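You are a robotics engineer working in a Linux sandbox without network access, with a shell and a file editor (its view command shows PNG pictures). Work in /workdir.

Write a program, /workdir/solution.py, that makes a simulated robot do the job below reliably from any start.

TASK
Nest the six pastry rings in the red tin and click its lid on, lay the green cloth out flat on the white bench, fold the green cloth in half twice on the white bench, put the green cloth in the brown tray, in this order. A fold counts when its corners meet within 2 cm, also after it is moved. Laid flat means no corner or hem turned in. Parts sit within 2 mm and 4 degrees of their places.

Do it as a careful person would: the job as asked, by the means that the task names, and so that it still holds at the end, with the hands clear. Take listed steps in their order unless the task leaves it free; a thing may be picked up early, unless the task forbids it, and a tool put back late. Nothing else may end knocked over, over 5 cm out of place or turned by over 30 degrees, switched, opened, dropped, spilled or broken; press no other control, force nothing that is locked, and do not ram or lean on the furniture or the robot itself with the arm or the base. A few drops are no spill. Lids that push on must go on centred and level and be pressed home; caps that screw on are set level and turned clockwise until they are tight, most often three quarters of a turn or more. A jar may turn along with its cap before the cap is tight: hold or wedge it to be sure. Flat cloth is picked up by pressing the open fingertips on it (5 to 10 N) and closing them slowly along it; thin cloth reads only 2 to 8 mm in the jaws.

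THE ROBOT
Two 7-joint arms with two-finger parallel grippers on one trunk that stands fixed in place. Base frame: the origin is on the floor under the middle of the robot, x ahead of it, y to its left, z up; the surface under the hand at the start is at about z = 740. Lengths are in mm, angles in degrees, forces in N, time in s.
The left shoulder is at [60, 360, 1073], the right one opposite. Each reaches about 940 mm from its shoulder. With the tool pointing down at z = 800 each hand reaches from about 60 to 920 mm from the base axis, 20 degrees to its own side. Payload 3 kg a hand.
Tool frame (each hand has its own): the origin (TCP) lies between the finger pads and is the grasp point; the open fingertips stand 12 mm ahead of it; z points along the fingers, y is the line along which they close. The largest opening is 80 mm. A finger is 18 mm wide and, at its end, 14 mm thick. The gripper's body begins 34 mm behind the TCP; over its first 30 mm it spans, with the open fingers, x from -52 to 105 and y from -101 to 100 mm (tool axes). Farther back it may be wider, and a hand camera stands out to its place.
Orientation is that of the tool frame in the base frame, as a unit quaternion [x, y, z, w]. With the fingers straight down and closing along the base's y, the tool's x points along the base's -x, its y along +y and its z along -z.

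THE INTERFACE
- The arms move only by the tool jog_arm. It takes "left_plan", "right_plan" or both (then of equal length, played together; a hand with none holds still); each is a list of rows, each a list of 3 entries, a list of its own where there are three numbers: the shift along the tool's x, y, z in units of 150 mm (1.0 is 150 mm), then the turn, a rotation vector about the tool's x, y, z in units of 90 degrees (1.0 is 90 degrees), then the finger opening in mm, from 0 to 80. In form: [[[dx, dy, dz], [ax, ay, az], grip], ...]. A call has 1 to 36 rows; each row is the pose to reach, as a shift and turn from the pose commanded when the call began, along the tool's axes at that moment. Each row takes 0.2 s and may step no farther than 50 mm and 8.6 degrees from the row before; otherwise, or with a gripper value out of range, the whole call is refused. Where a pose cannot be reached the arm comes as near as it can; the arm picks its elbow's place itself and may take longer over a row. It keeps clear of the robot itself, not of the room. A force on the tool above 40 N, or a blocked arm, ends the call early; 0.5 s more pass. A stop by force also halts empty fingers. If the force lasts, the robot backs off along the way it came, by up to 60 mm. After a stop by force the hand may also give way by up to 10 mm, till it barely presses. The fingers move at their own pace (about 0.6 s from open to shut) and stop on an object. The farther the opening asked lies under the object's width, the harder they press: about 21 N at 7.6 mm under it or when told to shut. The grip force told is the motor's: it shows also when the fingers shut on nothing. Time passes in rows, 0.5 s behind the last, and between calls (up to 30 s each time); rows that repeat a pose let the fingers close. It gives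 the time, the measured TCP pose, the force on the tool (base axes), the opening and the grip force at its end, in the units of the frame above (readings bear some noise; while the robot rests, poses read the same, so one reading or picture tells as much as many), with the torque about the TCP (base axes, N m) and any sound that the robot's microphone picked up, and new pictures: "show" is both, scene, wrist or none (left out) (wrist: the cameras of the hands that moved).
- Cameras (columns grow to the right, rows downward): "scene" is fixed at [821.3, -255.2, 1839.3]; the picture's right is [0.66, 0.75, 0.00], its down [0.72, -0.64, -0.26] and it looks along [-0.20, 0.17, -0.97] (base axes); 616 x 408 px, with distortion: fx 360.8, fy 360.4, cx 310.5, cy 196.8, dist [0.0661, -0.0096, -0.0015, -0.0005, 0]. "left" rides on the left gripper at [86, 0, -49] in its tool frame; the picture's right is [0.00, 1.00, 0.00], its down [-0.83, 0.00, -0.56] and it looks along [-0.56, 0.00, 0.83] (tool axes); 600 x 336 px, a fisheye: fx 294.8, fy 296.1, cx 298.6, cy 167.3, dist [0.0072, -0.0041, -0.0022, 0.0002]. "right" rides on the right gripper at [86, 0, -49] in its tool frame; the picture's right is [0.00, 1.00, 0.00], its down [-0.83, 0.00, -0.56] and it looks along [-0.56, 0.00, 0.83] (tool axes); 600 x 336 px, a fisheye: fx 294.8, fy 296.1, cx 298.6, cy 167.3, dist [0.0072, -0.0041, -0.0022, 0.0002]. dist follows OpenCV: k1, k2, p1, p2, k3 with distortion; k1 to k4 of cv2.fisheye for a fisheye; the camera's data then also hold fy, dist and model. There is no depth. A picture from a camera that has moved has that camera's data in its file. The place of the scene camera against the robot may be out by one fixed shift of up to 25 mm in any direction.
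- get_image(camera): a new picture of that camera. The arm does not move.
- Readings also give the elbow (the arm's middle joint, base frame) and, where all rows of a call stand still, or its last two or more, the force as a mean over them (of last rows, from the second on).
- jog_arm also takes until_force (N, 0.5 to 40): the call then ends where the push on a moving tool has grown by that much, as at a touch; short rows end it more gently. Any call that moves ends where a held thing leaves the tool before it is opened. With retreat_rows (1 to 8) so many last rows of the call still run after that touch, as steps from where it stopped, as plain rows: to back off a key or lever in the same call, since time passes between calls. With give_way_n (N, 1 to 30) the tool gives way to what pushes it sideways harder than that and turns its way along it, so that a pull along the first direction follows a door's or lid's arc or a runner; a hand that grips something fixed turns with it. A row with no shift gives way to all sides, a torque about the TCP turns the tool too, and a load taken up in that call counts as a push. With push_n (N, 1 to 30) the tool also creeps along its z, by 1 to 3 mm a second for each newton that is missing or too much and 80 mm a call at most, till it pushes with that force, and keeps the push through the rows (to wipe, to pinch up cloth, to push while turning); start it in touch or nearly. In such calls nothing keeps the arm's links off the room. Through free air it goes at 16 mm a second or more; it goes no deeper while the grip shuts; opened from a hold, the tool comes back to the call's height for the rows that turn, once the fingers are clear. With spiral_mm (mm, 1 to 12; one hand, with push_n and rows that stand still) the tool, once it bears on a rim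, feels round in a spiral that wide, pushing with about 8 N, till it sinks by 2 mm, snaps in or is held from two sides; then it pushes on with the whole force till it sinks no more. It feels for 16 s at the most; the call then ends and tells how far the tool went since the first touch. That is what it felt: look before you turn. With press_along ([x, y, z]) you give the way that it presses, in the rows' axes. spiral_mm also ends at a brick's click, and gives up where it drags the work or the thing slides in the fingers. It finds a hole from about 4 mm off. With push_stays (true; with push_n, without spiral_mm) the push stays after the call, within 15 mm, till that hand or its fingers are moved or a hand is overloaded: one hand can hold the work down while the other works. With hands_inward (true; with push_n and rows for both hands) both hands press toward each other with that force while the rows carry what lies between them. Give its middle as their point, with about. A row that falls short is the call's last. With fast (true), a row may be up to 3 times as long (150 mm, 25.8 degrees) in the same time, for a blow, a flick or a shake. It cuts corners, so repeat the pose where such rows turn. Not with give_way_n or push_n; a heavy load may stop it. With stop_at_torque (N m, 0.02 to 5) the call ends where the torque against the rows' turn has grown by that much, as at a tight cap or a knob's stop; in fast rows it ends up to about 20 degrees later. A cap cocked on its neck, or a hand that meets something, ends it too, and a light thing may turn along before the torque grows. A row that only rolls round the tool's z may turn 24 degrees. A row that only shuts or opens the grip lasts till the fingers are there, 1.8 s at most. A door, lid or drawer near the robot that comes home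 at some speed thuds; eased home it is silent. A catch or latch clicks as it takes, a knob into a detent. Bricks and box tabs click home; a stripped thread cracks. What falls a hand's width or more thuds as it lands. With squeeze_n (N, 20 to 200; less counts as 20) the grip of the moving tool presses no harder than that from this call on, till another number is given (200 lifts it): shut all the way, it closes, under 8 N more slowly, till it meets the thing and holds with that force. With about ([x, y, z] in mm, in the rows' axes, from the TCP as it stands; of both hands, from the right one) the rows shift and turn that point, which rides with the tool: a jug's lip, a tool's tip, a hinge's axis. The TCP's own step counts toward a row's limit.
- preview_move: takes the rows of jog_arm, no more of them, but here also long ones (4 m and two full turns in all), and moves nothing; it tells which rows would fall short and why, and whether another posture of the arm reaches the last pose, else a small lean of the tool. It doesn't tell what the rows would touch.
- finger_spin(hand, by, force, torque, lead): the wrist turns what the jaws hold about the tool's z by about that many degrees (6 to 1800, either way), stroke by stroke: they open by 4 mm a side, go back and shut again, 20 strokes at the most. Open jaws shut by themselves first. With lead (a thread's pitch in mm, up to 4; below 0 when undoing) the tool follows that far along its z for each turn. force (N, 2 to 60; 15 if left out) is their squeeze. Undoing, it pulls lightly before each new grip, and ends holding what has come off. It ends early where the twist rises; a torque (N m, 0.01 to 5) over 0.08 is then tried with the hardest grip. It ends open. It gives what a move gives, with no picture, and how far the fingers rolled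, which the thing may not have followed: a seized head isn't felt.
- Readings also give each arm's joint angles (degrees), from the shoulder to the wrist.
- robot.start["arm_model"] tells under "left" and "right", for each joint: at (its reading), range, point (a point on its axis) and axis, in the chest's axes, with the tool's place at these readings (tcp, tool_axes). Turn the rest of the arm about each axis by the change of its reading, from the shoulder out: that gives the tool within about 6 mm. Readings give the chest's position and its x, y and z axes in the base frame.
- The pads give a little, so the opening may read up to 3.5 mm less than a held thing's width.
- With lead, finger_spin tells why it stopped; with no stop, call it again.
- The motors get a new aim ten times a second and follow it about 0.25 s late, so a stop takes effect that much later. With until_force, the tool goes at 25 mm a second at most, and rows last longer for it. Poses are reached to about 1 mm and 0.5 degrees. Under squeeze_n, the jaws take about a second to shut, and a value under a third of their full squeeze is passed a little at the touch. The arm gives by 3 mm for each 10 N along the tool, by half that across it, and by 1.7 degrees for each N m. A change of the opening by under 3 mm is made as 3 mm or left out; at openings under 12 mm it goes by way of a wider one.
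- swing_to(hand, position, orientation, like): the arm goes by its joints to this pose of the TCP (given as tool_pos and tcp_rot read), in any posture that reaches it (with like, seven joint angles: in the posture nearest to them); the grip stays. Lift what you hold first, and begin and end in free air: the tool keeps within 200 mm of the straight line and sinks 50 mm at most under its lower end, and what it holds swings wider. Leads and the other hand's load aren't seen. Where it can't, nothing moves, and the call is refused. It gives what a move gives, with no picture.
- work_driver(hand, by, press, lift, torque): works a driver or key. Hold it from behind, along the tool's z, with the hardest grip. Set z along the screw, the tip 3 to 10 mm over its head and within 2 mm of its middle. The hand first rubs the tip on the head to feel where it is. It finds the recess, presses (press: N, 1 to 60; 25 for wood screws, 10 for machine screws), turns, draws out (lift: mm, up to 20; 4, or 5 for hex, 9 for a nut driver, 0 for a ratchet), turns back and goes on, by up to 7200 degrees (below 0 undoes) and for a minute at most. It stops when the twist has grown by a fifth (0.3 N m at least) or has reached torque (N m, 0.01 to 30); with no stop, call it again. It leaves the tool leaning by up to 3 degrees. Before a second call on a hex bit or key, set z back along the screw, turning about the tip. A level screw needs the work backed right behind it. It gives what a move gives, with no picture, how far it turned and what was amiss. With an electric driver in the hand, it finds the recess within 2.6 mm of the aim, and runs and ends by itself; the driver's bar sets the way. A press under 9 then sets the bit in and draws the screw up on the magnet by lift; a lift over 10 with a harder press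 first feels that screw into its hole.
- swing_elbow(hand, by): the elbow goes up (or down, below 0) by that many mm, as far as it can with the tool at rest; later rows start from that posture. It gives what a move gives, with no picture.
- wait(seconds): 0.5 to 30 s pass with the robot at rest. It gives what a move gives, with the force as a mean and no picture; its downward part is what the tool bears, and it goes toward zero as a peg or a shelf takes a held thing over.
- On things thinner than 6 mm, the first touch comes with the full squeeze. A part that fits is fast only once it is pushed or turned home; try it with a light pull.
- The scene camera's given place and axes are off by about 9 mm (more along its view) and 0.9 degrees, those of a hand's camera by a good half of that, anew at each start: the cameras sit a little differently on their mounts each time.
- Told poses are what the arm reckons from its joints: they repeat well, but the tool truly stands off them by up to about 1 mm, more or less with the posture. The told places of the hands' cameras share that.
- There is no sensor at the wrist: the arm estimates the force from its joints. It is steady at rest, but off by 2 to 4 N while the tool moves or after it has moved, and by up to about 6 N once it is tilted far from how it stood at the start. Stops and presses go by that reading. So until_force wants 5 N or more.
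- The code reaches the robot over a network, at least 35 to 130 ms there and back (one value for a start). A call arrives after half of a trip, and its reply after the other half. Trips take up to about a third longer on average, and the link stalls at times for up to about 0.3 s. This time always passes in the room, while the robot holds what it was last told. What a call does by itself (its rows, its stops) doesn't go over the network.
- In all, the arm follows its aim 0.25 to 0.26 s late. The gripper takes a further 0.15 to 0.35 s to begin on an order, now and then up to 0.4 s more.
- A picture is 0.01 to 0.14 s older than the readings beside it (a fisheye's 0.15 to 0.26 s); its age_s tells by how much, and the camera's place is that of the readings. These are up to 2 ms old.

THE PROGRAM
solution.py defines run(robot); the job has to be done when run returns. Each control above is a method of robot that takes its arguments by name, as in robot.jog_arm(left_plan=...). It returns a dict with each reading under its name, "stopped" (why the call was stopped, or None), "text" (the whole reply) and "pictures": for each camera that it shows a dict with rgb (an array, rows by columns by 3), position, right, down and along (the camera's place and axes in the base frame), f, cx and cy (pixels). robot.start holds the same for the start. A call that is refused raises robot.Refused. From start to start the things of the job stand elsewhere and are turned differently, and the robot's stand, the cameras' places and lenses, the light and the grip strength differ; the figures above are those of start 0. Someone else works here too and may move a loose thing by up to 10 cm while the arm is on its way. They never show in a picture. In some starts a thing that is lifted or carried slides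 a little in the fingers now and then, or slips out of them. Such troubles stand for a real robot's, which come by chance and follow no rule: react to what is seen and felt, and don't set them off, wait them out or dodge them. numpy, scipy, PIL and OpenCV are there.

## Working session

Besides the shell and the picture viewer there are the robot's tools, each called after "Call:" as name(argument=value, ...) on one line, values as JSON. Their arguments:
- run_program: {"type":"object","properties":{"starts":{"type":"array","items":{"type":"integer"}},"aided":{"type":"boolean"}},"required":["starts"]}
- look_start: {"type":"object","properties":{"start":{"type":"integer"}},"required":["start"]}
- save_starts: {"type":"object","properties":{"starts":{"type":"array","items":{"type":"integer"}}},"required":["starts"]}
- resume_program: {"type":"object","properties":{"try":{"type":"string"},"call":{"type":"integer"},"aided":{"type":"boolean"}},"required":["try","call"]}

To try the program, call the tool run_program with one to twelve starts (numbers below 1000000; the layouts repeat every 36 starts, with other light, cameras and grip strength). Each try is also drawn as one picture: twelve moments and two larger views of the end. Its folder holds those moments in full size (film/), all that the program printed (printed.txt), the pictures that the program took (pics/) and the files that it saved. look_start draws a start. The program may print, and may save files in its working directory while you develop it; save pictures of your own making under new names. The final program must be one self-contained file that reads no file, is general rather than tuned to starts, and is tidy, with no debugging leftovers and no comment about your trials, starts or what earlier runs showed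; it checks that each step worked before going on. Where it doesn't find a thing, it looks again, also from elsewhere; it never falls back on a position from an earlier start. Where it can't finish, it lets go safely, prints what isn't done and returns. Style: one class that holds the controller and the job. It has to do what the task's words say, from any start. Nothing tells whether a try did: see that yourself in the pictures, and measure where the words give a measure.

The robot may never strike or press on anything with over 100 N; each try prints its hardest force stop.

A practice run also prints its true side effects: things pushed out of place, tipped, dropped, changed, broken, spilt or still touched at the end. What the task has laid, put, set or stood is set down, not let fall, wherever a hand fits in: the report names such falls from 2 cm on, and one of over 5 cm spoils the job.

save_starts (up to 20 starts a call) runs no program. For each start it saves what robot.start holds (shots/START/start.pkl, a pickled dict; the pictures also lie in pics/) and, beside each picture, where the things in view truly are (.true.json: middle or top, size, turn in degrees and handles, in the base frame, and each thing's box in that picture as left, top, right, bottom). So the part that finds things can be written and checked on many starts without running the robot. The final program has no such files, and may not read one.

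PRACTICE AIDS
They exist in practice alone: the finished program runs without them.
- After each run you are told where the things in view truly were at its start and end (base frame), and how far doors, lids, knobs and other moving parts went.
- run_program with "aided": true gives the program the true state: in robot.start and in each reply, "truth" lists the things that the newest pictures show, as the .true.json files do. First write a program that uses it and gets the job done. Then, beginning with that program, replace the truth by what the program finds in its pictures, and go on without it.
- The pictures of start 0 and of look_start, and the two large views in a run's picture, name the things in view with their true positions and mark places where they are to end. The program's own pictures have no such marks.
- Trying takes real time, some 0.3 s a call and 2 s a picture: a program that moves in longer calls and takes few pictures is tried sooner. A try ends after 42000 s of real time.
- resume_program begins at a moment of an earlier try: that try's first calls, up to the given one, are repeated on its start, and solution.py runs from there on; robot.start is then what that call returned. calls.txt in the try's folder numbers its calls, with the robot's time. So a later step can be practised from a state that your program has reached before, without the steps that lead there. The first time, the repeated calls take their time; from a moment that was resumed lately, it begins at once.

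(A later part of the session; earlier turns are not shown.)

```bash
cd /workdir && cat src/50_room.py src/60_cloth.py
```

```text
    # ------------------------------------------------------------ making room

    def slide_tin(self, xy):
        """Takes the closed tin by its knob and shifts it, barely off the bench, without turning it."""
        for _ in range(6):
            hand, foot = self.tin_hand(), self.seat("lid")
            if np.linalg.norm(foot[:2] - xy) < 12:
                return
            self.park(OTHER[hand])
            grasps = [pose_at(foot, foot[2] + hold_height("lid"), self.bearing(hand, foot) + SIDE[hand] * twist, tilt)
                      for tilt in TILTS for twist in sorted(range(-180, 91, 15), key=abs)]
            grasp = max(grasps, key=lambda pose: min(8, self.slack(hand, self.close_view(hand, pose)), self.path_slack(
                hand, [shifted(pose, 50 * UP), pose, np.r_[xy, pose[2:]], np.r_[xy, pose[2] + 50, pose[3:]]])))
            self.grip[hand] = KNOB + 16
            fits = detect_round(self.look_from(hand, self.close_view(hand, grasp)), "lid", foot[2])
            if not fits:
                self.places["lid"] = self.places["tin"]
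                self.find_again("lid")
            self.places["tin"] = np.r_[(fits[0].foot if fits else self.places["lid"])[:2], BENCH_Z]
            if fits and np.linalg.norm(fits[0].foot - foot) < 12:
                grasp[:2] = fits[0].foot[:2]
                self.shift_tin(hand, grasp, xy)
        raise Failed("the tin could not be shifted")

    def shift_tin(self, hand, grasp, xy):
        self.go(hand, shifted(grasp, 45 * UP), shifted(grasp, 20 * UP), speed=150)
        try:
            self.grasp(hand, "lid", grasp, self.seat("lid"))
        except Failed:
            return self.release(hand)
        start = shifted(self.pose(hand), 2 * UP)
        goal = np.r_[xy, start[2:]]
        ease = np.r_[unit(goal - start)[:2], 0.0] * min(6, np.linalg.norm(goal - start) / 8)
        if self.go(hand, start, shifted(start, ease), shifted(start, 3 * ease), shifted(goal, -3 * ease),
                   shifted(goal, -ease), goal, speed=100):
            self.go(hand, shifted(goal, -5 * UP), until_force=6)
        self.places["tin"] = np.r_[self.pose(hand)[:2], BENCH_Z]
        return self.release(hand)

    def find_tray(self):
        """Looks for the tray, first where it was last seen."""
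        spots = [(x, y) for y in (-420, -200) for x in (560, 420, 700)]
        self.grip[RIGHT] = 80.0
        for xy in ([] if self.tray is None else [self.tray.middle]) + spots:
            for _ in range(2):
                tray = detect_tray(self.look_from(RIGHT, self.view_pose(RIGHT, np.array(xy, float), 440)))
                if tray is None:
                    break
                if np.linalg.norm(tray.middle - xy) < 70:
                    self.tray = tray
                    return
                xy = tray.middle
        raise Failed("the tray is not found")

    def slide_tray(self, xy, axis):
        """Takes the tray by a long rim and slides it to a place, with its long sides at this heading.

        It turns at the right end of the bench and goes to and from the middle on the far side.
        """
        self.park(LEFT)
        for _ in range(5):
            self.find_tray()
            start, goal = np.r_[self.tray.middle, self.tray.axis], np.r_[xy, axis]
            if np.linalg.norm(goal[:2] - start[:2]) < 10 and abs(goal[2] - start[2]) < 4:
                return
            right, left = sorted((start, goal), key=lambda place: place[1])
            bend = np.r_[left[0], right[1], left[2]] if left[1] - right[1] > 100 else (start + goal) / 2
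            places = [start + share * (bend - start) for share in (0, 0.04, 0.15, 0.36, 0.57, 0.78, 0.95)]
            places += [bend + share * (goal - bend) for share in (0.05, 0.22, 0.43, 0.64, 0.85, 0.96, 1)]
            path = [pose_at(place[:2] + (TRAY[1] / 2 - 1) * across(direction(place[2])), TRAY_RIM_Z + 2, place[2])
                    for place in places]
            self.grip[RIGHT] = 24.0
            self.travel(RIGHT, shifted(path[0], 24 * UP), z=830, dwell=2)
            if self.go(RIGHT, path[0], until_force=6):
                self.fingers([RIGHT], 0, 0)
                if self.gap(RIGHT) > LEAST_GAP and self.go(RIGHT, *path[1:], speed=100):
                    self.tray.middle = xy
                self.fingers([RIGHT], 16, 16)
            self.go(RIGHT, shifted(self.pose(RIGHT), 50 * UP), speed=150)
        raise Failed("the tray could not be slid")

    def make_room(self):
        """Chooses where on the bench to work on the cloth, and takes the tin out of the way."""
        self.park(LEFT)
        self.find_tray()
        self.tray_home = (self.tray.middle, self.tray.axis)
        self.work = np.array([max(self.near_edge + 190, 600), max(self.tray.corners[:, 1].max() + 345, 20)])
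        self.cloth = self.work
        aside = np.array([730, self.left_edge - 80])
        if self.places["tin"][1] < aside[1] - 30 or self.places["tin"][0] < aside[0] - 100:
            self.slide_tin(aside)

    # ------------------------------------------------------------ seeing the cloth

    def cloth_outline(self, shots):
        """The cloth's outline in some pictures, and the points at which their view cuts it off."""
        mask, seen = colour_map(shots, "cloth")
        mask[:, int(to_cells([0, self.left_edge - 15])[0]):] = 0
        points = border(mask)
        if points is None:
            return None, []
        clear = cv2.erode(seen.astype(np.uint8), disc(9)).astype(np.float32)
        return points, points[sample(clear, to_cells(points)) < 0.5]

    def see_cloth(self, height=450.0):
        """The whole outline of the cloth as it lies, with the hands off it."""
        spots = [self.cloth] + [self.work + [dx, dy] for dy in (0, -350, 300) for dx in (-100, 150)]
        for xy in spots:
            shots = []
            for _ in range(4):
                hand = RIGHT if xy[1] < 130 else LEFT
                self.park(OTHER[hand])
                self.grip[hand] = 80.0
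                shots.append(self.look_from(hand, self.view_pose(hand, xy, height)))
                points, cut = self.cloth_outline(shots)
                if points is None:
                    break
                self.cloth = points.mean(axis=0)
                if not len(cut) or len(shots) == 4:
                    return points
                xy = (self.cloth + nearest(cut, cut.mean(axis=0))) / 2
        raise Failed("the cloth is not found")

    def is_free(self, xy):
        """Whether fingers can press here: on the bench, clear of the tin and of the tray's rim."""
        return (xy[0] > self.near_edge + 10 and abs(depth_in(self.tray.corners, xy)) > 28
                and np.linalg.norm(xy - self.places["tin"][:2]) > 90)

    # ------------------------------------------------------------ handling the cloth

    def lean(self, hand, pose):
        """This pose, leaning no more than the arm's reach calls for."""
        pivot = across(direction(self.bearing(hand, pose)))
        poses = [turned(pose, pivot, -angle) for angle in (0, 8, 16, 24, 32, 40, -10, -20)]
        return max((pose for pose in poses if pose is poses[0] or underside(pose) > BENCH_Z + 14),
                   key=lambda pose: min(self.slack(hand, pose), 18))

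    def pinch_pose(self, hand, xy, yaw, best_tilt=0.0):
        """A pose within reach that has both fingertips on the bench, either side of a line along the yaw."""
        middle = self.bearing(hand, xy) - SIDE[hand] * 45
        yaw = middle + wrap(yaw - middle)
        return max((pose_at(xy, PRESS_Z, yaw, tilt) for tilt in (best_tilt, 0, 8, -8, 16, -15, 24)),
                   key=lambda pose: min(self.slack(hand, pose), self.slack(hand, raised(pose, 840)), 10))

    def corner_pose(self, hand, corner):
        return self.pinch_pose(hand, corner.tip + CORNER_DEPTH * corner.inward, heading(corner.inward))

    def pair_poses(self, pair):
        poses = {}
        for hand, toe in ((LEFT, pair.left_toe), (RIGHT, pair.right_toe)):
            xy = np.array(pair[:2]) + SIDE[hand] * pair.span / 2 * direction(pair.line)
            pose = pose_at(xy, pair.z, pair.line - 90 - SIDE[hand] * toe, splay(pair.span))
            poses[hand] = turned(pose, direction(pair.line), pair.pitch)
        return poses

    def as_held(self, like):
        """A pair like this one, but placed where the hands are."""
        left, right = self.pose(LEFT)[:3], self.pose(RIGHT)[:3]
        return Pair(*(left + right) / 2, heading(left - right), np.linalg.norm((left - right)[:2]), *like[5:])

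    def rub(self, openings, ways=None, force=7.5):
        """Presses the fingertips on the cloth and takes them slowly along it to these openings.

        Given a level direction for each, the hands follow it by half of what their fingers close,
        so that the rest of the cloth stays where it is.
        """
        def plan(hand):
            now = min(self.gap(hand), 80)
            gaps = [self.grip[hand]] * 3 + [*np.linspace(now, openings[hand], count)] + [openings[hand]] * 2
            way = np.r_[ways[hand] if ways else (0, 0), 0] @ tool_axes(self.pose(hand)) / 300
            return [[(way * (max(now, 4) - max(before, 4))).tolist(), [0, 0, 0], float(gap)]
                    for before, gap in zip([now] * 4 + gaps[3:], gaps)]

        for _ in range(4):
            count = 2 + int(max(abs(self.gap(hand) - openings[hand]) for hand in openings) / (4 if ways else 9))
            self.jog({hand: plan(hand) for hand in openings}, push_n=force)
            if not self.state["stopped"]:
                break
            self.grip.update({hand: min(self.gap(hand), 80) for hand in openings})
        self.grip.update(openings)

    def touch_down(self, poses):
        """From above these poses, sets the open fingertips on the cloth."""
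        def descend(height, **options):
            return self.move({hand: [raised(pose, PRESS_Z + height)] for hand, pose in poses.items()}, **options)

        if not descend(34, speed=150, dwell=2):
            raise Failed("the hands did not get to the cloth")
        if descend(12, until_force=8):
            descend(-4, speed=10, until_force=5)

    def pinch(self, poses, ways=None):
        self.touch_down(poses)
        self.rub({hand: 0.0 for hand in poses}, ways, 10.0 if ways else 7.5)
        if not all(LEAST_GAP < self.gap(hand) < 25 for hand in poses):
            self.move({hand: [shifted(self.pose(hand), 6 * UP)] for hand in poses}, speed=40)
            self.fingers(poses, 20, 40, 40)
            self.lift_hands(poses)
            raise Failed("a pinch missed the cloth")

    def pinch_with(self, hand, pose, clear=830.0):
        self.grip[hand] = CORNER_OPENING
        self.travel(hand, raised(pose, clear), z=clear)
        self.pinch({hand: pose})

    def hover(self, poses, points, openings):
        """Takes both hands above these poses, checks that the cloth still has this outline, and gives their pictures."""
        apart = 70 * unit((poses[LEFT] - poses[RIGHT])[:2])
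        for hand in sorted(HANDS, key=lambda hand: SIDE[hand] * self.pose(hand)[1]):
            self.grip[hand] = openings[hand]
            self.travel(hand, self.lean(hand, raised(shifted(poses[hand], SIDE[hand] * apart), 880)))
        self.move({hand: [raised(pose, 840)] for hand, pose in poses.items()}, dwell=2)
        shots = {hand: self.shoot(hand) for hand in HANDS}
        if any(has_moved(shot, points) for shot in shots.values()):
            raise Failed("the cloth has been moved")
        return shots

    def lift_hands(self, hands, by=70.0):
        self.move({hand: [self.lean(hand, shifted(self.pose(hand), by * UP))] for hand in hands}, speed=120)

    def check_hold(self, hands, arrived=True):
        if min(self.gap(hand) for hand in hands) < LEAST_GAP:
            raise Failed("the cloth slipped")
        if not arrived:
            raise Failed("the hands were held up")

    def move_pair(self, *pairs, **options):
        """Takes both hands through some pairs of poses; tells whether they got there."""
        stations = [self.as_held(pairs[0])]
        for pair in pairs:
            count = 1 + int(abs(pair.line - stations[-1].line) / 12)
            stations += [Pair(*row) for row in np.linspace(stations[-1], pair, count + 1)[1:]]
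        poses = [self.pair_poses(station) for station in stations[1:]]
        return self.move({hand: [self.lean(hand, pose[hand]) for pose in poses] for hand in HANDS}, **options)

    def carry_cloth(self, *pairs, stops=False, **options):
        self.check_hold(HANDS, self.move_pair(*pairs, **options) or stops)

    def stretch(self, pair, slack=25.0):
        """Goes to a pair's place and pulls the cloth taut, up to its span; gives the span then."""
        self.carry_cloth(pair._replace(span=min(self.as_held(pair).span, pair.span) - slack), dwell=2)
        self.carry_cloth(pair, speed=60, until_force=6, stops=True)
        return self.as_held(pair).span

    def lay(self, end, way, hang, run_up=95.0, floor=BENCH_Z):
        """Lays down what hangs this far from both hands, which go forward (1) or back (-1) to the end."""
        def before(distance, height, pitch=0.0):
            x, y = np.array(end[:2]) - way * distance * direction(end.line - 90)
            return end._replace(x=x, y=y, z=floor + height, pitch=pitch)

        self.carry_cloth(before(hang + run_up, hang + 45), speed=180, dwell=4)
        self.carry_cloth(before(hang + run_up, hang + run_up / 4), before(hang - 55, hang - 42),
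                         before(30, 45, end.pitch), before(0, TIP + 10, end.pitch), speed=120, dwell=1)
        self.cloth = np.array(before(hang / 2, 0)[:2])

    def smooth_corners(self):
        """Lets go of two corners with the fingertips on them, and strokes them outward."""
        poses = {hand: shifted(self.pinch_pose(hand, self.pose(hand)[:2], self.pose(hand)[3]), UP) for hand in HANDS}
        self.move({hand: [shifted(pose, 6 * UP), pose] for hand, pose in poses.items()}, speed=20)
        self.fingers(HANDS, 16, 32, 48, 48)
        self.move({hand: [shifted(pose, -14 * direction(pose[3]))] for hand, pose in poses.items()}, speed=30)
        self.lift_hands(HANDS)

    def put_down(self):
        """Lowers whatever cloth the hands hold onto the work place, and frees them."""
        hands = [hand for hand in HANDS if self.grip[hand] < 5 and self.gap(hand) > LEAST_GAP]
        empty = [hand for hand in HANDS if hand not in hands]
        if empty:
            self.fingers(empty, 40)
        if len(hands) == 1:
            self.park(empty[0])
        if hands:
            poses = {hand: self.pose(hand) for hand in hands}
            shift = self.work - np.mean([pose[:2] for pose in poses.values()], axis=0)
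            top = max(900, *(pose[2] for pose in poses.values()))
            self.move({hand: [self.lean(hand, pose_at(pose[:2] + by, z, pose[3]))
                              for by, z in ((0, top), (shift, top), (shift, 790))] for hand, pose in poses.items()})
            self.fingers(hands, 40, 40)
            self.cloth = self.work
        low = [hand for hand in HANDS if self.pose(hand)[2] < SAFE_Z]
        if low:
            self.lift_hands(low, 90)

    # ------------------------------------------------------------ spreading the cloth

    def trail(self, hand, length):
        """Hangs the cloth from a hand and lays its lower end out on the bench; gives where that should be."""
        side, middle = SIDE[hand], np.array([min(self.work[0], 580), np.clip(self.work[1], -35, 35)])

        def at(offset, height):
            return self.lean(hand, pose_at(middle + [0, side * offset], BENCH_Z + height, -side * 80))

        here = self.pose(hand)
        self.check_hold([hand], self.go(hand, self.lean(hand, raised(here, max(here[2], 860))),
                                        at(-150, length + 20), dwell=4))
        self.check_hold([hand], self.go(hand, at(20, length - 130), at(0.93 * length - 150, 0.31 * length)))
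        return middle - [0, side * 70]

    def take_tail(self, hand):
        """The other hand trails the cloth; this one pinches its free end, which is a corner."""
        length, away = DIAGONAL, np.array([0.0, SIDE[hand]])
        for _ in range(3):
            self.park(hand)
            expected = self.trail(OTHER[hand], length)
            self.grip[hand] = 80.0
            points = self.cloth_outline([self.look_from(hand, self.view_pose(hand, expected, 330))])[0]
            short = 300 if points is None else expected @ away - (points @ away).max()
            if short < 150:
                break
            length -= 0.7 * short
        else:
            raise Failed("the end of the cloth is not found")
        tip = points[np.argmax(points @ away)]
        ends = [corner for corner in find_corners(points) if (tip - corner.tip) @ away < 25
                and corner.inward @ away < -0.3] or [SimpleNamespace(tip=tip, inward=-away, flaw=0)]
        self.pinch_with(hand, self.corner_pose(hand, min(ends, key=lambda corner: corner.flaw - corner.tip @ away / 2)))

    def take_anywhere(self, points, attempt):
        """Pinches the cloth at what looks most like a corner, later elsewhere; gives the hand."""
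        middle = points.mean(axis=0)
        corners = sorted(find_corners(points), key=lambda corner: 4 * corner.flaw - np.linalg.norm(corner.tip - middle))
        spots = [(corner.tip + CORNER_DEPTH * corner.inward, heading(corner.inward)) for corner in corners[:3]]
        spots += [(xy, 0.0) for xy in (middle, *(points[::40] + middle) / 2) if depth_in(points, xy) > 20]
        options = []
        for xy, yaw in spots:
            hand = RIGHT if xy[1] < 40 else LEFT
            pose = max((self.pinch_pose(hand, xy, yaw + turn) for turn in (0, 180)),
                       key=lambda pose: min(self.slack(hand, pose), 40))
            if self.is_free(xy) and self.slack(hand, pose) > 5:
                options.append((hand, pose))
        if not options:
            raise Failed("the cloth is out of reach")
        hand, pose = options[attempt % len(options)]
        self.park(OTHER[hand])
        self.pinch_with(hand, pose, clear=860)
        return hand

    def lay_by_diagonal(self, hand):
        """From any hold, finds two opposite corners and lays the cloth down folded between them."""
        end = Pair(self.work[0] - 150, self.work[1], 0.0, 90.0, DIAGONAL)
        for turn in range(4):
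            hand = OTHER[hand]
            self.take_tail(hand)
            if turn:
                span = self.stretch(end._replace(x=self.work[0] + 100, z=BENCH_Z + 350))
                if span > DIAGONAL - 55:
                    self.lay(end._replace(span=span - 10), -1, 295)
                    return self.smooth_corners()
            pose = self.pose(OTHER[hand])
            beside = self.pose(hand)[:2] - [0, SIDE[hand] * 300]
            self.go(OTHER[hand], self.lean(OTHER[hand], pose_at(beside, self.pose(hand)[2] + 90, pose[3])))
            self.fingers([OTHER[hand]], 20, 40, 40)
            self.lift_hands([OTHER[hand]])
        raise Failed("the cloth is tangled")

    def choose_edge(self, points):
        """The long edge with the cleanest corners that no other layer lies across, or None."""
        edges = [edge for edge in long_edges(points) if edge.clean.flaw < 14 and all(
            self.is_free(pose[:2]) and self.slack(hand, pose) > 3
            for hand, pose in ((hand, self.corner_pose(hand, edge.corners[hand])) for hand in HANDS))]
        open_edges = [edge for edge in edges if edge.overhang < 30 or edge.seam is None]
        if open_edges and area(points) > 0.6 * LENGTH * BREADTH:
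            return min(open_edges, key=lambda edge: edge.flaw)
        edges = sorted((edge for edge in edges if edge.seam is not None), key=lambda edge: edge.flaw)[:2]
        if not edges or area(points) < 0.4 * LENGTH * BREADTH:
            return None
        spot = np.mean([edge.seam + 30 * edge.along for edge in edges], axis=0)
        hand = RIGHT if spot[1] < 60 else LEFT
        self.park(OTHER[hand])
        shots = [self.look_from(hand, self.view_pose(hand, spot, 170, yaw)) for yaw in (0, -SIDE[hand] * 165)]
        for edge in edges:
            edge.contrast = sum(seam_contrast(shot, edge.seam, edge.along) for shot in shots)
        edge = max(edges, key=lambda edge: edge.contrast)
        return edge if len(edges) > 1 or edge.contrast > 0.08 or edge.overhang < 70 else None

    def lay_by_edge(self, edge, points):
        """Hangs the cloth from the corners of a long edge and lays it out, the same side up."""
        poses = {hand: self.corner_pose(hand, edge.corners[hand]) for hand in HANDS}
        self.hover(poses, points, dict.fromkeys(HANDS, CORNER_OPENING))
        self.pinch(poses)
        self.lift_hands(HANDS, 90)
        hang = BREADTH - 42
        toe = 90 + 45 * edge.way
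        end = Pair(self.work[0] + edge.way * (BREADTH / 2 - INSET), self.work[1], 0.0, 90.0, LENGTH, toe, toe)
        span = self.stretch(end._replace(x=self.work[0] - edge.way * 100, z=BENCH_Z + hang + 60))
        self.lay(end._replace(span=span - 6), edge.way, hang)
        self.smooth_corners()

    def spread(self):
        """Works on the cloth until it lies flat; gives its outline."""
        in_a_row = misses = 0
        for _ in range(20):
            points = self.see_cloth()
            if lies_flat(points) and abs(fit_rectangle(points).axis) > 65:
                return points
            try:
                edge = self.choose_edge(points) if in_a_row < 5 else None
                in_a_row = 0 if edge is None else in_a_row + 1
                if edge is None:
                    self.lay_by_diagonal(self.take_anywhere(points, misses))
                else:
                    self.lay_by_edge(edge, points)
            except Failed:
                misses += 1
                self.put_down()
        raise Failed("the cloth does not come to lie flat")
```

```bash
cd /workdir && cat dev/dev.py dev/cd.py dev/c4.py dev/c6.py dev/c7.py build.sh mv.py mb.py
```

```text
import pickle, time, traceback
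np.set_printoptions(precision=1, suppress=True, linewidth=220)
def log(*a):
    with open('log.txt','a') as f: print(*a,file=f)
def tname(n): return n.replace(' pastry ring','').replace('red tin lid','lid').replace('red tin','tin').replace('green cloth','cloth')
class Dev(Job):
    n=0
    def __init__(s,robot):
        super().__init__(robot); s.T={}; s.see(robot.start); s.t0=time.time()
    def see(s,r):
        for t in r.get('truth') or []: s.T[tname(t['name'])]=t
    def log(s,*a): log(f"[{s.state['clock']:.0f}s p{s.n}]",*a)
    def jog(s,plans,**o):
        super().jog(plans,**o)
        for l in s.state['text'].split('\n'):
            if not l.startswith(('left_','right_','chest','clock','left joints allow','right joints allow','stops so far')) and 'as much as was asked' not in l: s.log('  !',l[:200])
    def shoot(s,hand):
        real=s.robot.get_image; box={}
        class P:
            def get_image(_,camera):
                box['r']=real(camera=camera); return box['r']
        rob=s.robot; s.robot=P()
        try: shot=super().shoot(hand)
        finally: s.robot=rob
        s.n+=1; s.see(box['r']); shot.n=s.n
        pickle.dump((box['r']['pictures'][hand],box['r'].get('truth'),dict(hand=hand,pose=shot.pose,gap=s.gap(hand),tint=s.tint[hand],mount=s.mount[hand])),open(f'p{s.n:03d}_{hand}.pkl','wb'))
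        return shot
    def scene(s):
        r=s.robot.get_image(camera='scene'); s.n+=1; s.see(r)
        pickle.dump((r['pictures']['scene'],r.get('truth'),{}),open(f'p{s.n:03d}_scene.pkl','wb'))
def traced(name,show=lambda s,a,r:''):
    f=getattr(Job,name)
    def g(s,*a,**k):
        try: r=f(s,*a,**k)
        except Failed as e:
            s.log(name,'FAILED',e); raise
        s.log(name,*[x for x in a if isinstance(x,str)],show(s,a,r)); return r
    setattr(Dev,name,g)
def guarded(s,f):
    try: f()
    except Failed as e: s.log('FAILED',e); print('FAILED',e)
    except Exception: s.log(traceback.format_exc()); print(traceback.format_exc()[-400:])
    s.log('END real',int(time.time()-s.t0))
def own(s):
    c=s.T.get('cloth')
    if not c: return ''
    o=np.array(c['own_corners']); d=np.linalg.norm(o[:,None]-o,axis=2); n=np.sort(d,axis=1)
    return f"own {[[int(round(v)) for v in p] for p in o]} nn {n[:,1].max():.0f} all {d.max():.0f} open {c['lies_open']} top {c['top_z']:.0f}".replace(', ',',')
def mapimg(s,shot,points=None):
    rgb=pickle.load(open(f'p{shot.n:03d}_{shot.hand}.pkl','rb'))[0]['rgb']
    im=map_of(shot,np.ascontiguousarray(rgb[...,::-1]))
    if points is not None:
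        for c in find_corners(points): cv2.circle(im,tuple(int(v) for v in to_cells(c.tip)),4,(0,255,255),1)
    for p in (s.T.get('cloth') or {}).get('own_corners',[]): cv2.drawMarker(im,tuple(int(v) for v in to_cells(p)),(0,0,255),cv2.MARKER_CROSS,5,1)
    cv2.imwrite(f'm{shot.n:03d}.jpg',im[:400,130:650][::-1,::-1])
_shoot=Dev.shoot
def shoot(s,hand):
    s.last=_shoot(s,hand); return s.last
Dev.shoot=shoot
def rs(r): return f"mid {r.middle} ax {r.axis:.0f} L {r.lengths} B {r.breadths} rough {r.rough:.0f} blunt {r.blunt:.0f}"
def see_show(s,a,r):
    r=r[0]
    mapimg(s,s.last,r)
    if r is None: return 'none'
    return f"area {area(r)/1e3:.0f} "+' '.join(f"({c.tip[0]:.0f},{c.tip[1]:.0f} a{c.angle:.0f} b{c.blunt:.0f})" for c in find_corners(r))+'\n      '+rs(fit_rectangle(r))+'\n      '+own(s)
traced('cloth_outline',see_show)
def G(s): return f"gaps {s.gap(LEFT)} {s.gap(RIGHT)}"
def F(s,h): return np.array(s.state[h+'_contact_force'])
_jog=Dev.jog
def jog(s,plans,**o):
    _jog(s,plans,**o)
    if 'push_n' in o and 'press_along' not in o and list(plans.values())[0][-1][2]==0: s.log('pinch',*[f"{x} {s.pose(x)} Fz {F(s,x)[2]:.0f} gap {s.gap(x)}" for x in plans])
Dev.jog=jog
traced('stretch',lambda s,a,r:f"{r:.0f} {G(s)} F {F(s,LEFT)} {F(s,RIGHT)}")
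traced('trail',lambda s,a,r:f"{a[1]:.0f} gap {s.gap(a[0])}")
traced('lay',lambda s,a,r:f"{G(s)} {s.pose(LEFT)} {s.pose(RIGHT)}")
traced('slide_tin',lambda s,a,r:f"{s.places['tin']}")
traced('find_tray',lambda s,a,r:rs(s.tray)+f" true {s.T.get('brown tray',{}).get('centre')}")
traced('make_room',lambda s,a,r:f"work {s.work} near {s.near_edge:.0f} left {s.left_edge:.0f}")
traced('choose_edge',lambda s,a,r:'none' if r is None else f"{r.corners[LEFT].tip} {r.corners[RIGHT].tip} way {r.way} flaw {r.flaw:.0f} over {r.overhang:.0f}")
for _n in ('put_down','lay_by_diagonal','lay_by_edge','take_anywhere','fold_first','fold_second','stow','slide_tray','spread'): traced(_n)
_seam=seam_contrast
def seam_contrast(shot,start,along):
    r=_seam(shot,start,along); log(f'   seam p{shot.n} {start} {heading(along):.0f} {r:.3f}'); return r
MOUNTS={27:([4.58,-3.06,6.69,.52,-.66,.04,.32],[-2.85,-2.75,8.06,-.21,.23,-.01,.33]),11:([.93,1.96,-12.39,-.07,.4,-.62,.09],[4.05,3.38,.16,-.43,.86,.04,.12])}
def resumed(robot,st=None,mount=None):
    s=Dev(robot); s.scene()
    s.mount={h:np.array(m,float) for h,m in zip(HANDS,mount or MOUNTS[st])}
    for h in HANDS: s.grip[h]=80. if s.gap(h)>12 else 0.
    b=s.T['white bench']['top']; s.near_edge=b[0]-340; s.left_edge=b[1]+610
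    t=s.T.get('tin') or s.T['lid']; s.places={'tin':np.r_[t['centre'][:2],BENCH_Z]}; s.places['lid']=s.places['tin']; s.nested=[*RINGS,'lid']
    c=np.array(s.T['brown tray']['centre'][:2] if 'brown tray' in s.T else s.T['shift tray']['top'][:2]); s.tray_home=(np.array([b[0]-140,b[1]-400.]),0.)
    s.tray=SimpleNamespace(middle=c,axis=0.,corners=c+np.array([[-160,-125],[160,-125],[160,125],[-160,125.]]))
    s.work=np.array([max(s.near_edge+190,600),max(b[1]+70,20)],float); s.cloth=np.array(s.T['cloth']['centre'][:2])
    return s
_carry=Job.move_pair
def move_pair(s,*a,**k):
    r=_carry(s,*a,**k)
    if getattr(s,'verbose',0): s.scene(); s.log('  carry',np.array(a[-1][:5]),G(s),own(s))
    return r
Job.move_pair=move_pair
def J(s): return ' '.join(str([int(q) for q in s.state[h+'_joint angles']]).replace(' ','') for h in HANDS)
_cn=corner_near
def corner_near(shot,xy,way,reach,z=BENCH_Z+2):
    s=Dev.me
    try: r=_cn(shot,xy,way,reach,z)
    except Failed: mapimg(s,shot); log(f'   corner p{shot.n} {shot.hand} NOT FOUND near {xy}'); raise
    c=r; r=c.tip
    o=np.array((s.T.get('cloth') or {}).get('own_corners',[[0,0,0]])); o=o[np.argsort(np.linalg.norm(o[:,:2]-r,axis=1)+(o[:,2]>765)*99)]
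    mapimg(s,shot); log(f'   corner p{shot.n} {shot.hand} {r} moved {r-xy} true-seen {o[0,:2]-r} z{o[0,2]:.0f} a{c.angle:.0f}'); return c
_init=Dev.__init__
def init(s,robot): _init(s,robot); Dev.me=s; s.stroke=8.; s.peel=12.; s.k1=(29.,54.); s.scoop_pitch=11.
Dev.__init__=init
def rel(s,line):
    o=oc(s); f=direction(line-90); l=direction(line); d=np.linalg.norm(o[:,None]-o,axis=2)
    return f"(v,u,z) {[[round((q-o[0])[:2]@f),round((q-o[0])[:2]@l),round(q[2])] for q in o]} nn {np.sort(d,axis=1)[:,1].max():.0f} all {d.max():.0f}".replace(', ',',')
def side_views(s,xy,yaws,hand=LEFT):
    s.grip[hand]=80.
    for yaw in yaws:
        p=pose_at(np.array(xy)-25*direction(yaw),795,yaw); s.look_from(hand,p,z=800)
def oc(s): s.scene(); return np.array(s.T['cloth']['own_corners'])
def dbg(s):
    if getattr(s,'verbose',0): s.scene(); s.log('  at',s.pose(LEFT),s.pose(RIGHT),G(s),own(s))
    if getattr(s,'verbose',0)>1 and s.pose(LEFT)[2]<800: s.shoot(LEFT); s.shoot(RIGHT)
Job.dbg=dbg
_pinch=Job.pinch
def pinch(s,poses,ways=None):
    _pinch(s,poses,ways); s.dbg()
Job.pinch=pinch
def spread_rows(s,hand,openings,pitches,now_pitch,fw,pin):
    here=s.pose(hand); g0=max(s.gap(hand),4); out=[]
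    for g,p in zip(openings,pitches):
        q=shifted(turned(here,across(fw),p-now_pitch),pin*fw*(max(g,4)-g0)/2)
        r=s.rows(hand,[q])[0]; r[2]=float(g); out.append(r)
    return out
def exp(s):
    pts=s.see_cloth(); s.verbose=2
    s.fold_first(pts)
    pts=s.see_cloth(); s.log('MARK fold1',rel(s,45))
    s.fold_second(pts)
    pts=s.see_cloth(); s.log('MARK fold2',rel(s,90))
def run(robot):
    s=resumed(robot,27); guarded(s,lambda:exp(s))
def exp(s):
    pts=s.see_cloth(); s.log('fold1',rel(s,45)); s.verbose=2
    s.fold_second(pts)
    pts=s.see_cloth(); s.log('MARK fold2',rel(s,90))
def run(robot):
    s=resumed(robot,27); guarded(s,lambda:exp(s))
PL,PR,FORCE=0.0,0.3,25
def exp(s):
    s.verbose=1; fw=direction(-1.5)
    for _ in range(2): s.move({h:[np.r_[s.pose(h)[:5],-SIDE[h]*p]] for h,p in ((LEFT,PL),(RIGHT,PR))},dwell=1)
    def T(): return ' '.join(f"{h[0]} z{s.pose(h)[2]:.1f} p{-SIDE[h]*s.pose(h)[5]:.1f} F{F(s,h)} T{np.round(s.state[h+'_torque'][1],2)}" for h in HANDS)
    s.log(T())
    s.fingers(HANDS,*[0]*8,push_n=FORCE); s.log(T(),rel(s,90))
    for g in (22,44,65):
        s.rub({LEFT:float(g),RIGHT:min(g,59.)},dict.fromkeys(HANDS,fw),FORCE); s.log(T(),own(s) if oc(s) is not None else '')
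    s.lift_hands(HANDS,40); s.log('MARK',rel(s,90)); s.shoot(LEFT); s.shoot(RIGHT)
def run(robot):
    s=resumed(robot,27); guarded(s,lambda:exp(s))
#!/bin/bash
cd /workdir
if [ -n "$1" ]; then cat src/[1-8]*.py dev/dev.py "$@" > solution.py; else cat src/*.py > solution.py; fi
python3 -m py_compile solution.py && date
import sys,glob,cv2,pickle,numpy as np
from mont import mont
# mv.py RUN cols items : N = picture, mN = map
d=sorted(glob.glob(f'runs/{sys.argv[1]}*'))[-1]; ims=[]
for n in sys.argv[3:]:
    dd=d
    if ':' in n: dd,n=n.split(':'); dd=sorted(glob.glob(f'runs/*{dd}'))[-1]
    if n[0]=='m': im=cv2.imread(f'{dd}/m{int(n[1:]):03d}.jpg')[30:340,20:520]
    else:
        f=glob.glob(f'{dd}/p{int(n):03d}_*.pkl')[0]; im=np.ascontiguousarray(pickle.load(open(f,'rb'))[0]['rgb'][...,::-1])
        im=cv2.resize(im[10:345,120:560],(407,310)) if 'scene' in f else cv2.resize(im,(500,280),interpolation=cv2.INTER_AREA)
    im=np.ascontiguousarray(im); cv2.putText(im,n,(3,14),0,.5,(0,255,255),1); ims.append(im)
cv2.imwrite('view/a.png',mont(ims,int(sys.argv[2])))
import sys,pickle,cv2,glob,numpy as np
from mont import mont
# mb.py RUN cols rows(a:b) N.. : brightened crops
d=sorted(glob.glob(f'runs/{sys.argv[1]}*'))[-1]; a,b=map(int,sys.argv[3].split(':')); ims=[]
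for n in sys.argv[4:]:
    dd=d
    if ':' in n: dd,n=n.split(':'); dd=sorted(glob.glob(f'runs/*{dd}'))[-1]
    f=glob.glob(f'{dd}/p{int(n):03d}_*.pkl')[0]; im=pickle.load(open(f,'rb'))[0]['rgb'][a:b,:600,::-1]
    im=np.ascontiguousarray(np.clip(im*1.5,0,255).astype(np.uint8)); cv2.putText(im,n,(3,14),0,.5,(0,255,255),1); ims.append(im)
cv2.imwrite('view/a.png',mont(ims,int(sys.argv[2])))
```

```bash
cd /workdir && grep -n "def " src/40_rings.py && sed -n '1,75p' src/40_rings.py && sed -n '/def fill_tin/,$p' src/40_rings.py
```

```text
4:    def survey(self, names):
28:    def calibrate(self, shots):
51:    def locate(self, shot, name):
66:    def look_at_tin(self):
77:            def effort(pair):
98:    def notice_moves(self, shot, skip):
109:    def obstacles(self, skip):
119:    def clearance(self, pose, opening, skip):
130:    def best_grasp(self, hand, name, foot, tilt):
145:    def close_view(self, hand, grasp):
150:    def seat(self, name):
153:    def plan_transfer(self, name):
167:    def tin_hand(self):
172:    def free_spot(self, name):
178:        def merit(xy):
187:    def pick_up(self, name):
207:    def grasp(self, hand, name, pose, foot):
219:    def carry(self, hand, goal):
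237:    def held(self, shot, name):
250:    def aim(self, hand, place):
268:    def release(self, hand):
273:    def set_down(self, hand, pose):
281:    def lower_into_seat(self, hand, seated):
292:    def bring_to_tin(self, name):
302:    def offset_in_tin(self, name):
315:    def centre_ring(self, name):
332:    def nest_ring(self, name):
338:    def close_tin(self, name):
351:    def put_aside(self, hand):
367:    def find_again(self, name):
385:    def stand_up(self, hand, name, fit):
406:    def take_stock(self, name):
415:    def fill_tin(self):

    # ------------------------------------------------------------ finding the tin and its rings

    def survey(self, names):
        """Looks over the bench until these things are found; returns the pictures."""
        views = [((420, 280), 380, 0), ((700, 280), 380, 0), ((560, 130), 330, -85),
                 ((560, 420), 330, -85), ((800, 100), 260, 0), ((800, 430), 260, 0),
                 ((330, 100), 260, 0), ((330, 430), 260, 0), ((560, -150), 330, -30)]
        self.park(RIGHT)
        shots, found = [], {name: [] for name in ROUND}
        for xy, height, yaw in views:
            shots.append(self.look_from(LEFT, self.view_pose(LEFT, np.array(xy), height, yaw)))
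            for name in {*names, "lid"}:
                found[name] += [fit for fit in detect_round(shots[-1], name)
                                if fit.match > (0.5 if name == "tin" else 0.62)]
            found["tin"] = [fit for fit in found["tin"] if not any(
                np.linalg.norm(fit.foot - lid.foot) < 45 and lid.match > 0.7 for lid in found["lid"])]
            if all(found[name] for name in names) and len(shots) >= 2:
                break
        for name in names:
            if not found[name]:
                raise Failed(f"the {label(name)} is not found")
            self.places[name] = max(found[name], key=lambda fit: fit.match + sum(
                other.match * other.count for other in found[name]
                if np.linalg.norm(other.foot - fit.foot) < 20)).foot
        return shots

    def calibrate(self, shots):
        """Finds how the hand cameras sit on their mounts, from views of the rings all round."""
        rings = np.array([self.places[name][:2] for name in RINGS])
        middle = (rings.mean(axis=0) + [560, 280]) / 2
        shots.append(self.look_from(LEFT, self.view_pose(LEFT, middle, 270, self.bearing(LEFT, middle) + 80)))
        near = min(rings[1:], key=lambda xy: np.linalg.norm(xy - [560, 280]))
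        for twist in (85, -5, -95, -185):
            shots.append(self.look_from(LEFT, pose_at(near, 824, self.bearing(LEFT, near) + twist), z=824))
        shots.append(self.look_from(LEFT, self.view_pose(LEFT, middle, 270, self.bearing(LEFT, middle) - 175)))
        self.park(LEFT)
        near = min(rings, key=lambda xy: np.linalg.norm(xy - [480, -50]))
        for twist, xy, height in ((0, (middle + near) / 2, 330), (0, near, 150), (90, near, 150),
                                  (-80, near, 190)):
            shots.append(self.look_from(RIGHT, self.view_pose(RIGHT, xy, height, self.bearing(RIGHT, xy) + twist)))
        self.park(RIGHT)
        mounts, self.places = adjust_mounts(shots, self.places, self.mount)
        self.mount.update(mounts)
        green = sum(map_of(shot, colour_mask(shot, "cloth") * shot.visible, BENCH_Z + 25) for shot in shots[:2])
        green = cv2.morphologyEx((green > 0.5).astype(np.uint8), cv2.MORPH_OPEN, disc(9))
        self.pile = to_bench(np.argwhere(green[::6, ::6])[:, ::-1] * 6)
        self.near_edge = bench_edge(shots[:2], rings.mean(axis=0), direction(180))[0]
        self.left_edge = bench_edge(shots[:2], rings.mean(axis=0), direction(90))[1]

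    def locate(self, shot, name):
        """Updates a thing's place from a close picture; gives how far off it was, or None."""
        known = self.places[name]
        fit = fit_round(shot, name, known)
        if fit.match < 0.6 or np.linalg.norm(fit.foot - known) > 6:
            rival = {"tin": "lid", "lid": "tin"}.get(name)
            fits = [fit for fit in [fit] + detect_round(shot, name)
                    if fit.match >= 0.6 and np.linalg.norm(fit.foot - known) < 130
                    and (rival is None or np.linalg.norm(fit.foot - self.places[rival]) > 40)]
            if not fits:
                return None
            fit = max(fits, key=lambda fit: fit.match * fit.count)
        self.places[name] = fit.foot - (self.tin_bias * sight(shot, fit.foot) if name == "tin" else 0)
        return float(np.linalg.norm(self.places[name] - known))

    def look_at_tin(self):
        """Two close pictures of the tin from different sides; updates its place."""
        for _ in range(4):
            hand = self.tin_hand()
            self.park(OTHER[hand])
            tin, here = self.places["tin"], self.pose(hand)
            views = [view for tilt in TILTS for twist in range(-180, 91, 15) for view in close_views(
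                pose_at(tin, tin[2] + 36, self.bearing(hand, tin) + SIDE[hand] * twist, tilt))
                if self.slack(hand, view) > 5]
            sides = [heading(tin - view[:3] - tool_axes(view) @ CAMERA) for view in views]
    def fill_tin(self):
        self.calibrate(self.survey(list(ROUND)))
        self.look_at_tin()
        for name in (*RINGS, "lid"):
            for attempt in range(6):
                try:
                    if attempt:
                        self.take_stock(name)
                    (self.close_tin if name == "lid" else self.nest_ring)(name)
                    break
                except Failed:
                    for hand in HANDS:
                        self.put_aside(hand)
                    if attempt == 5:
                        raise
```

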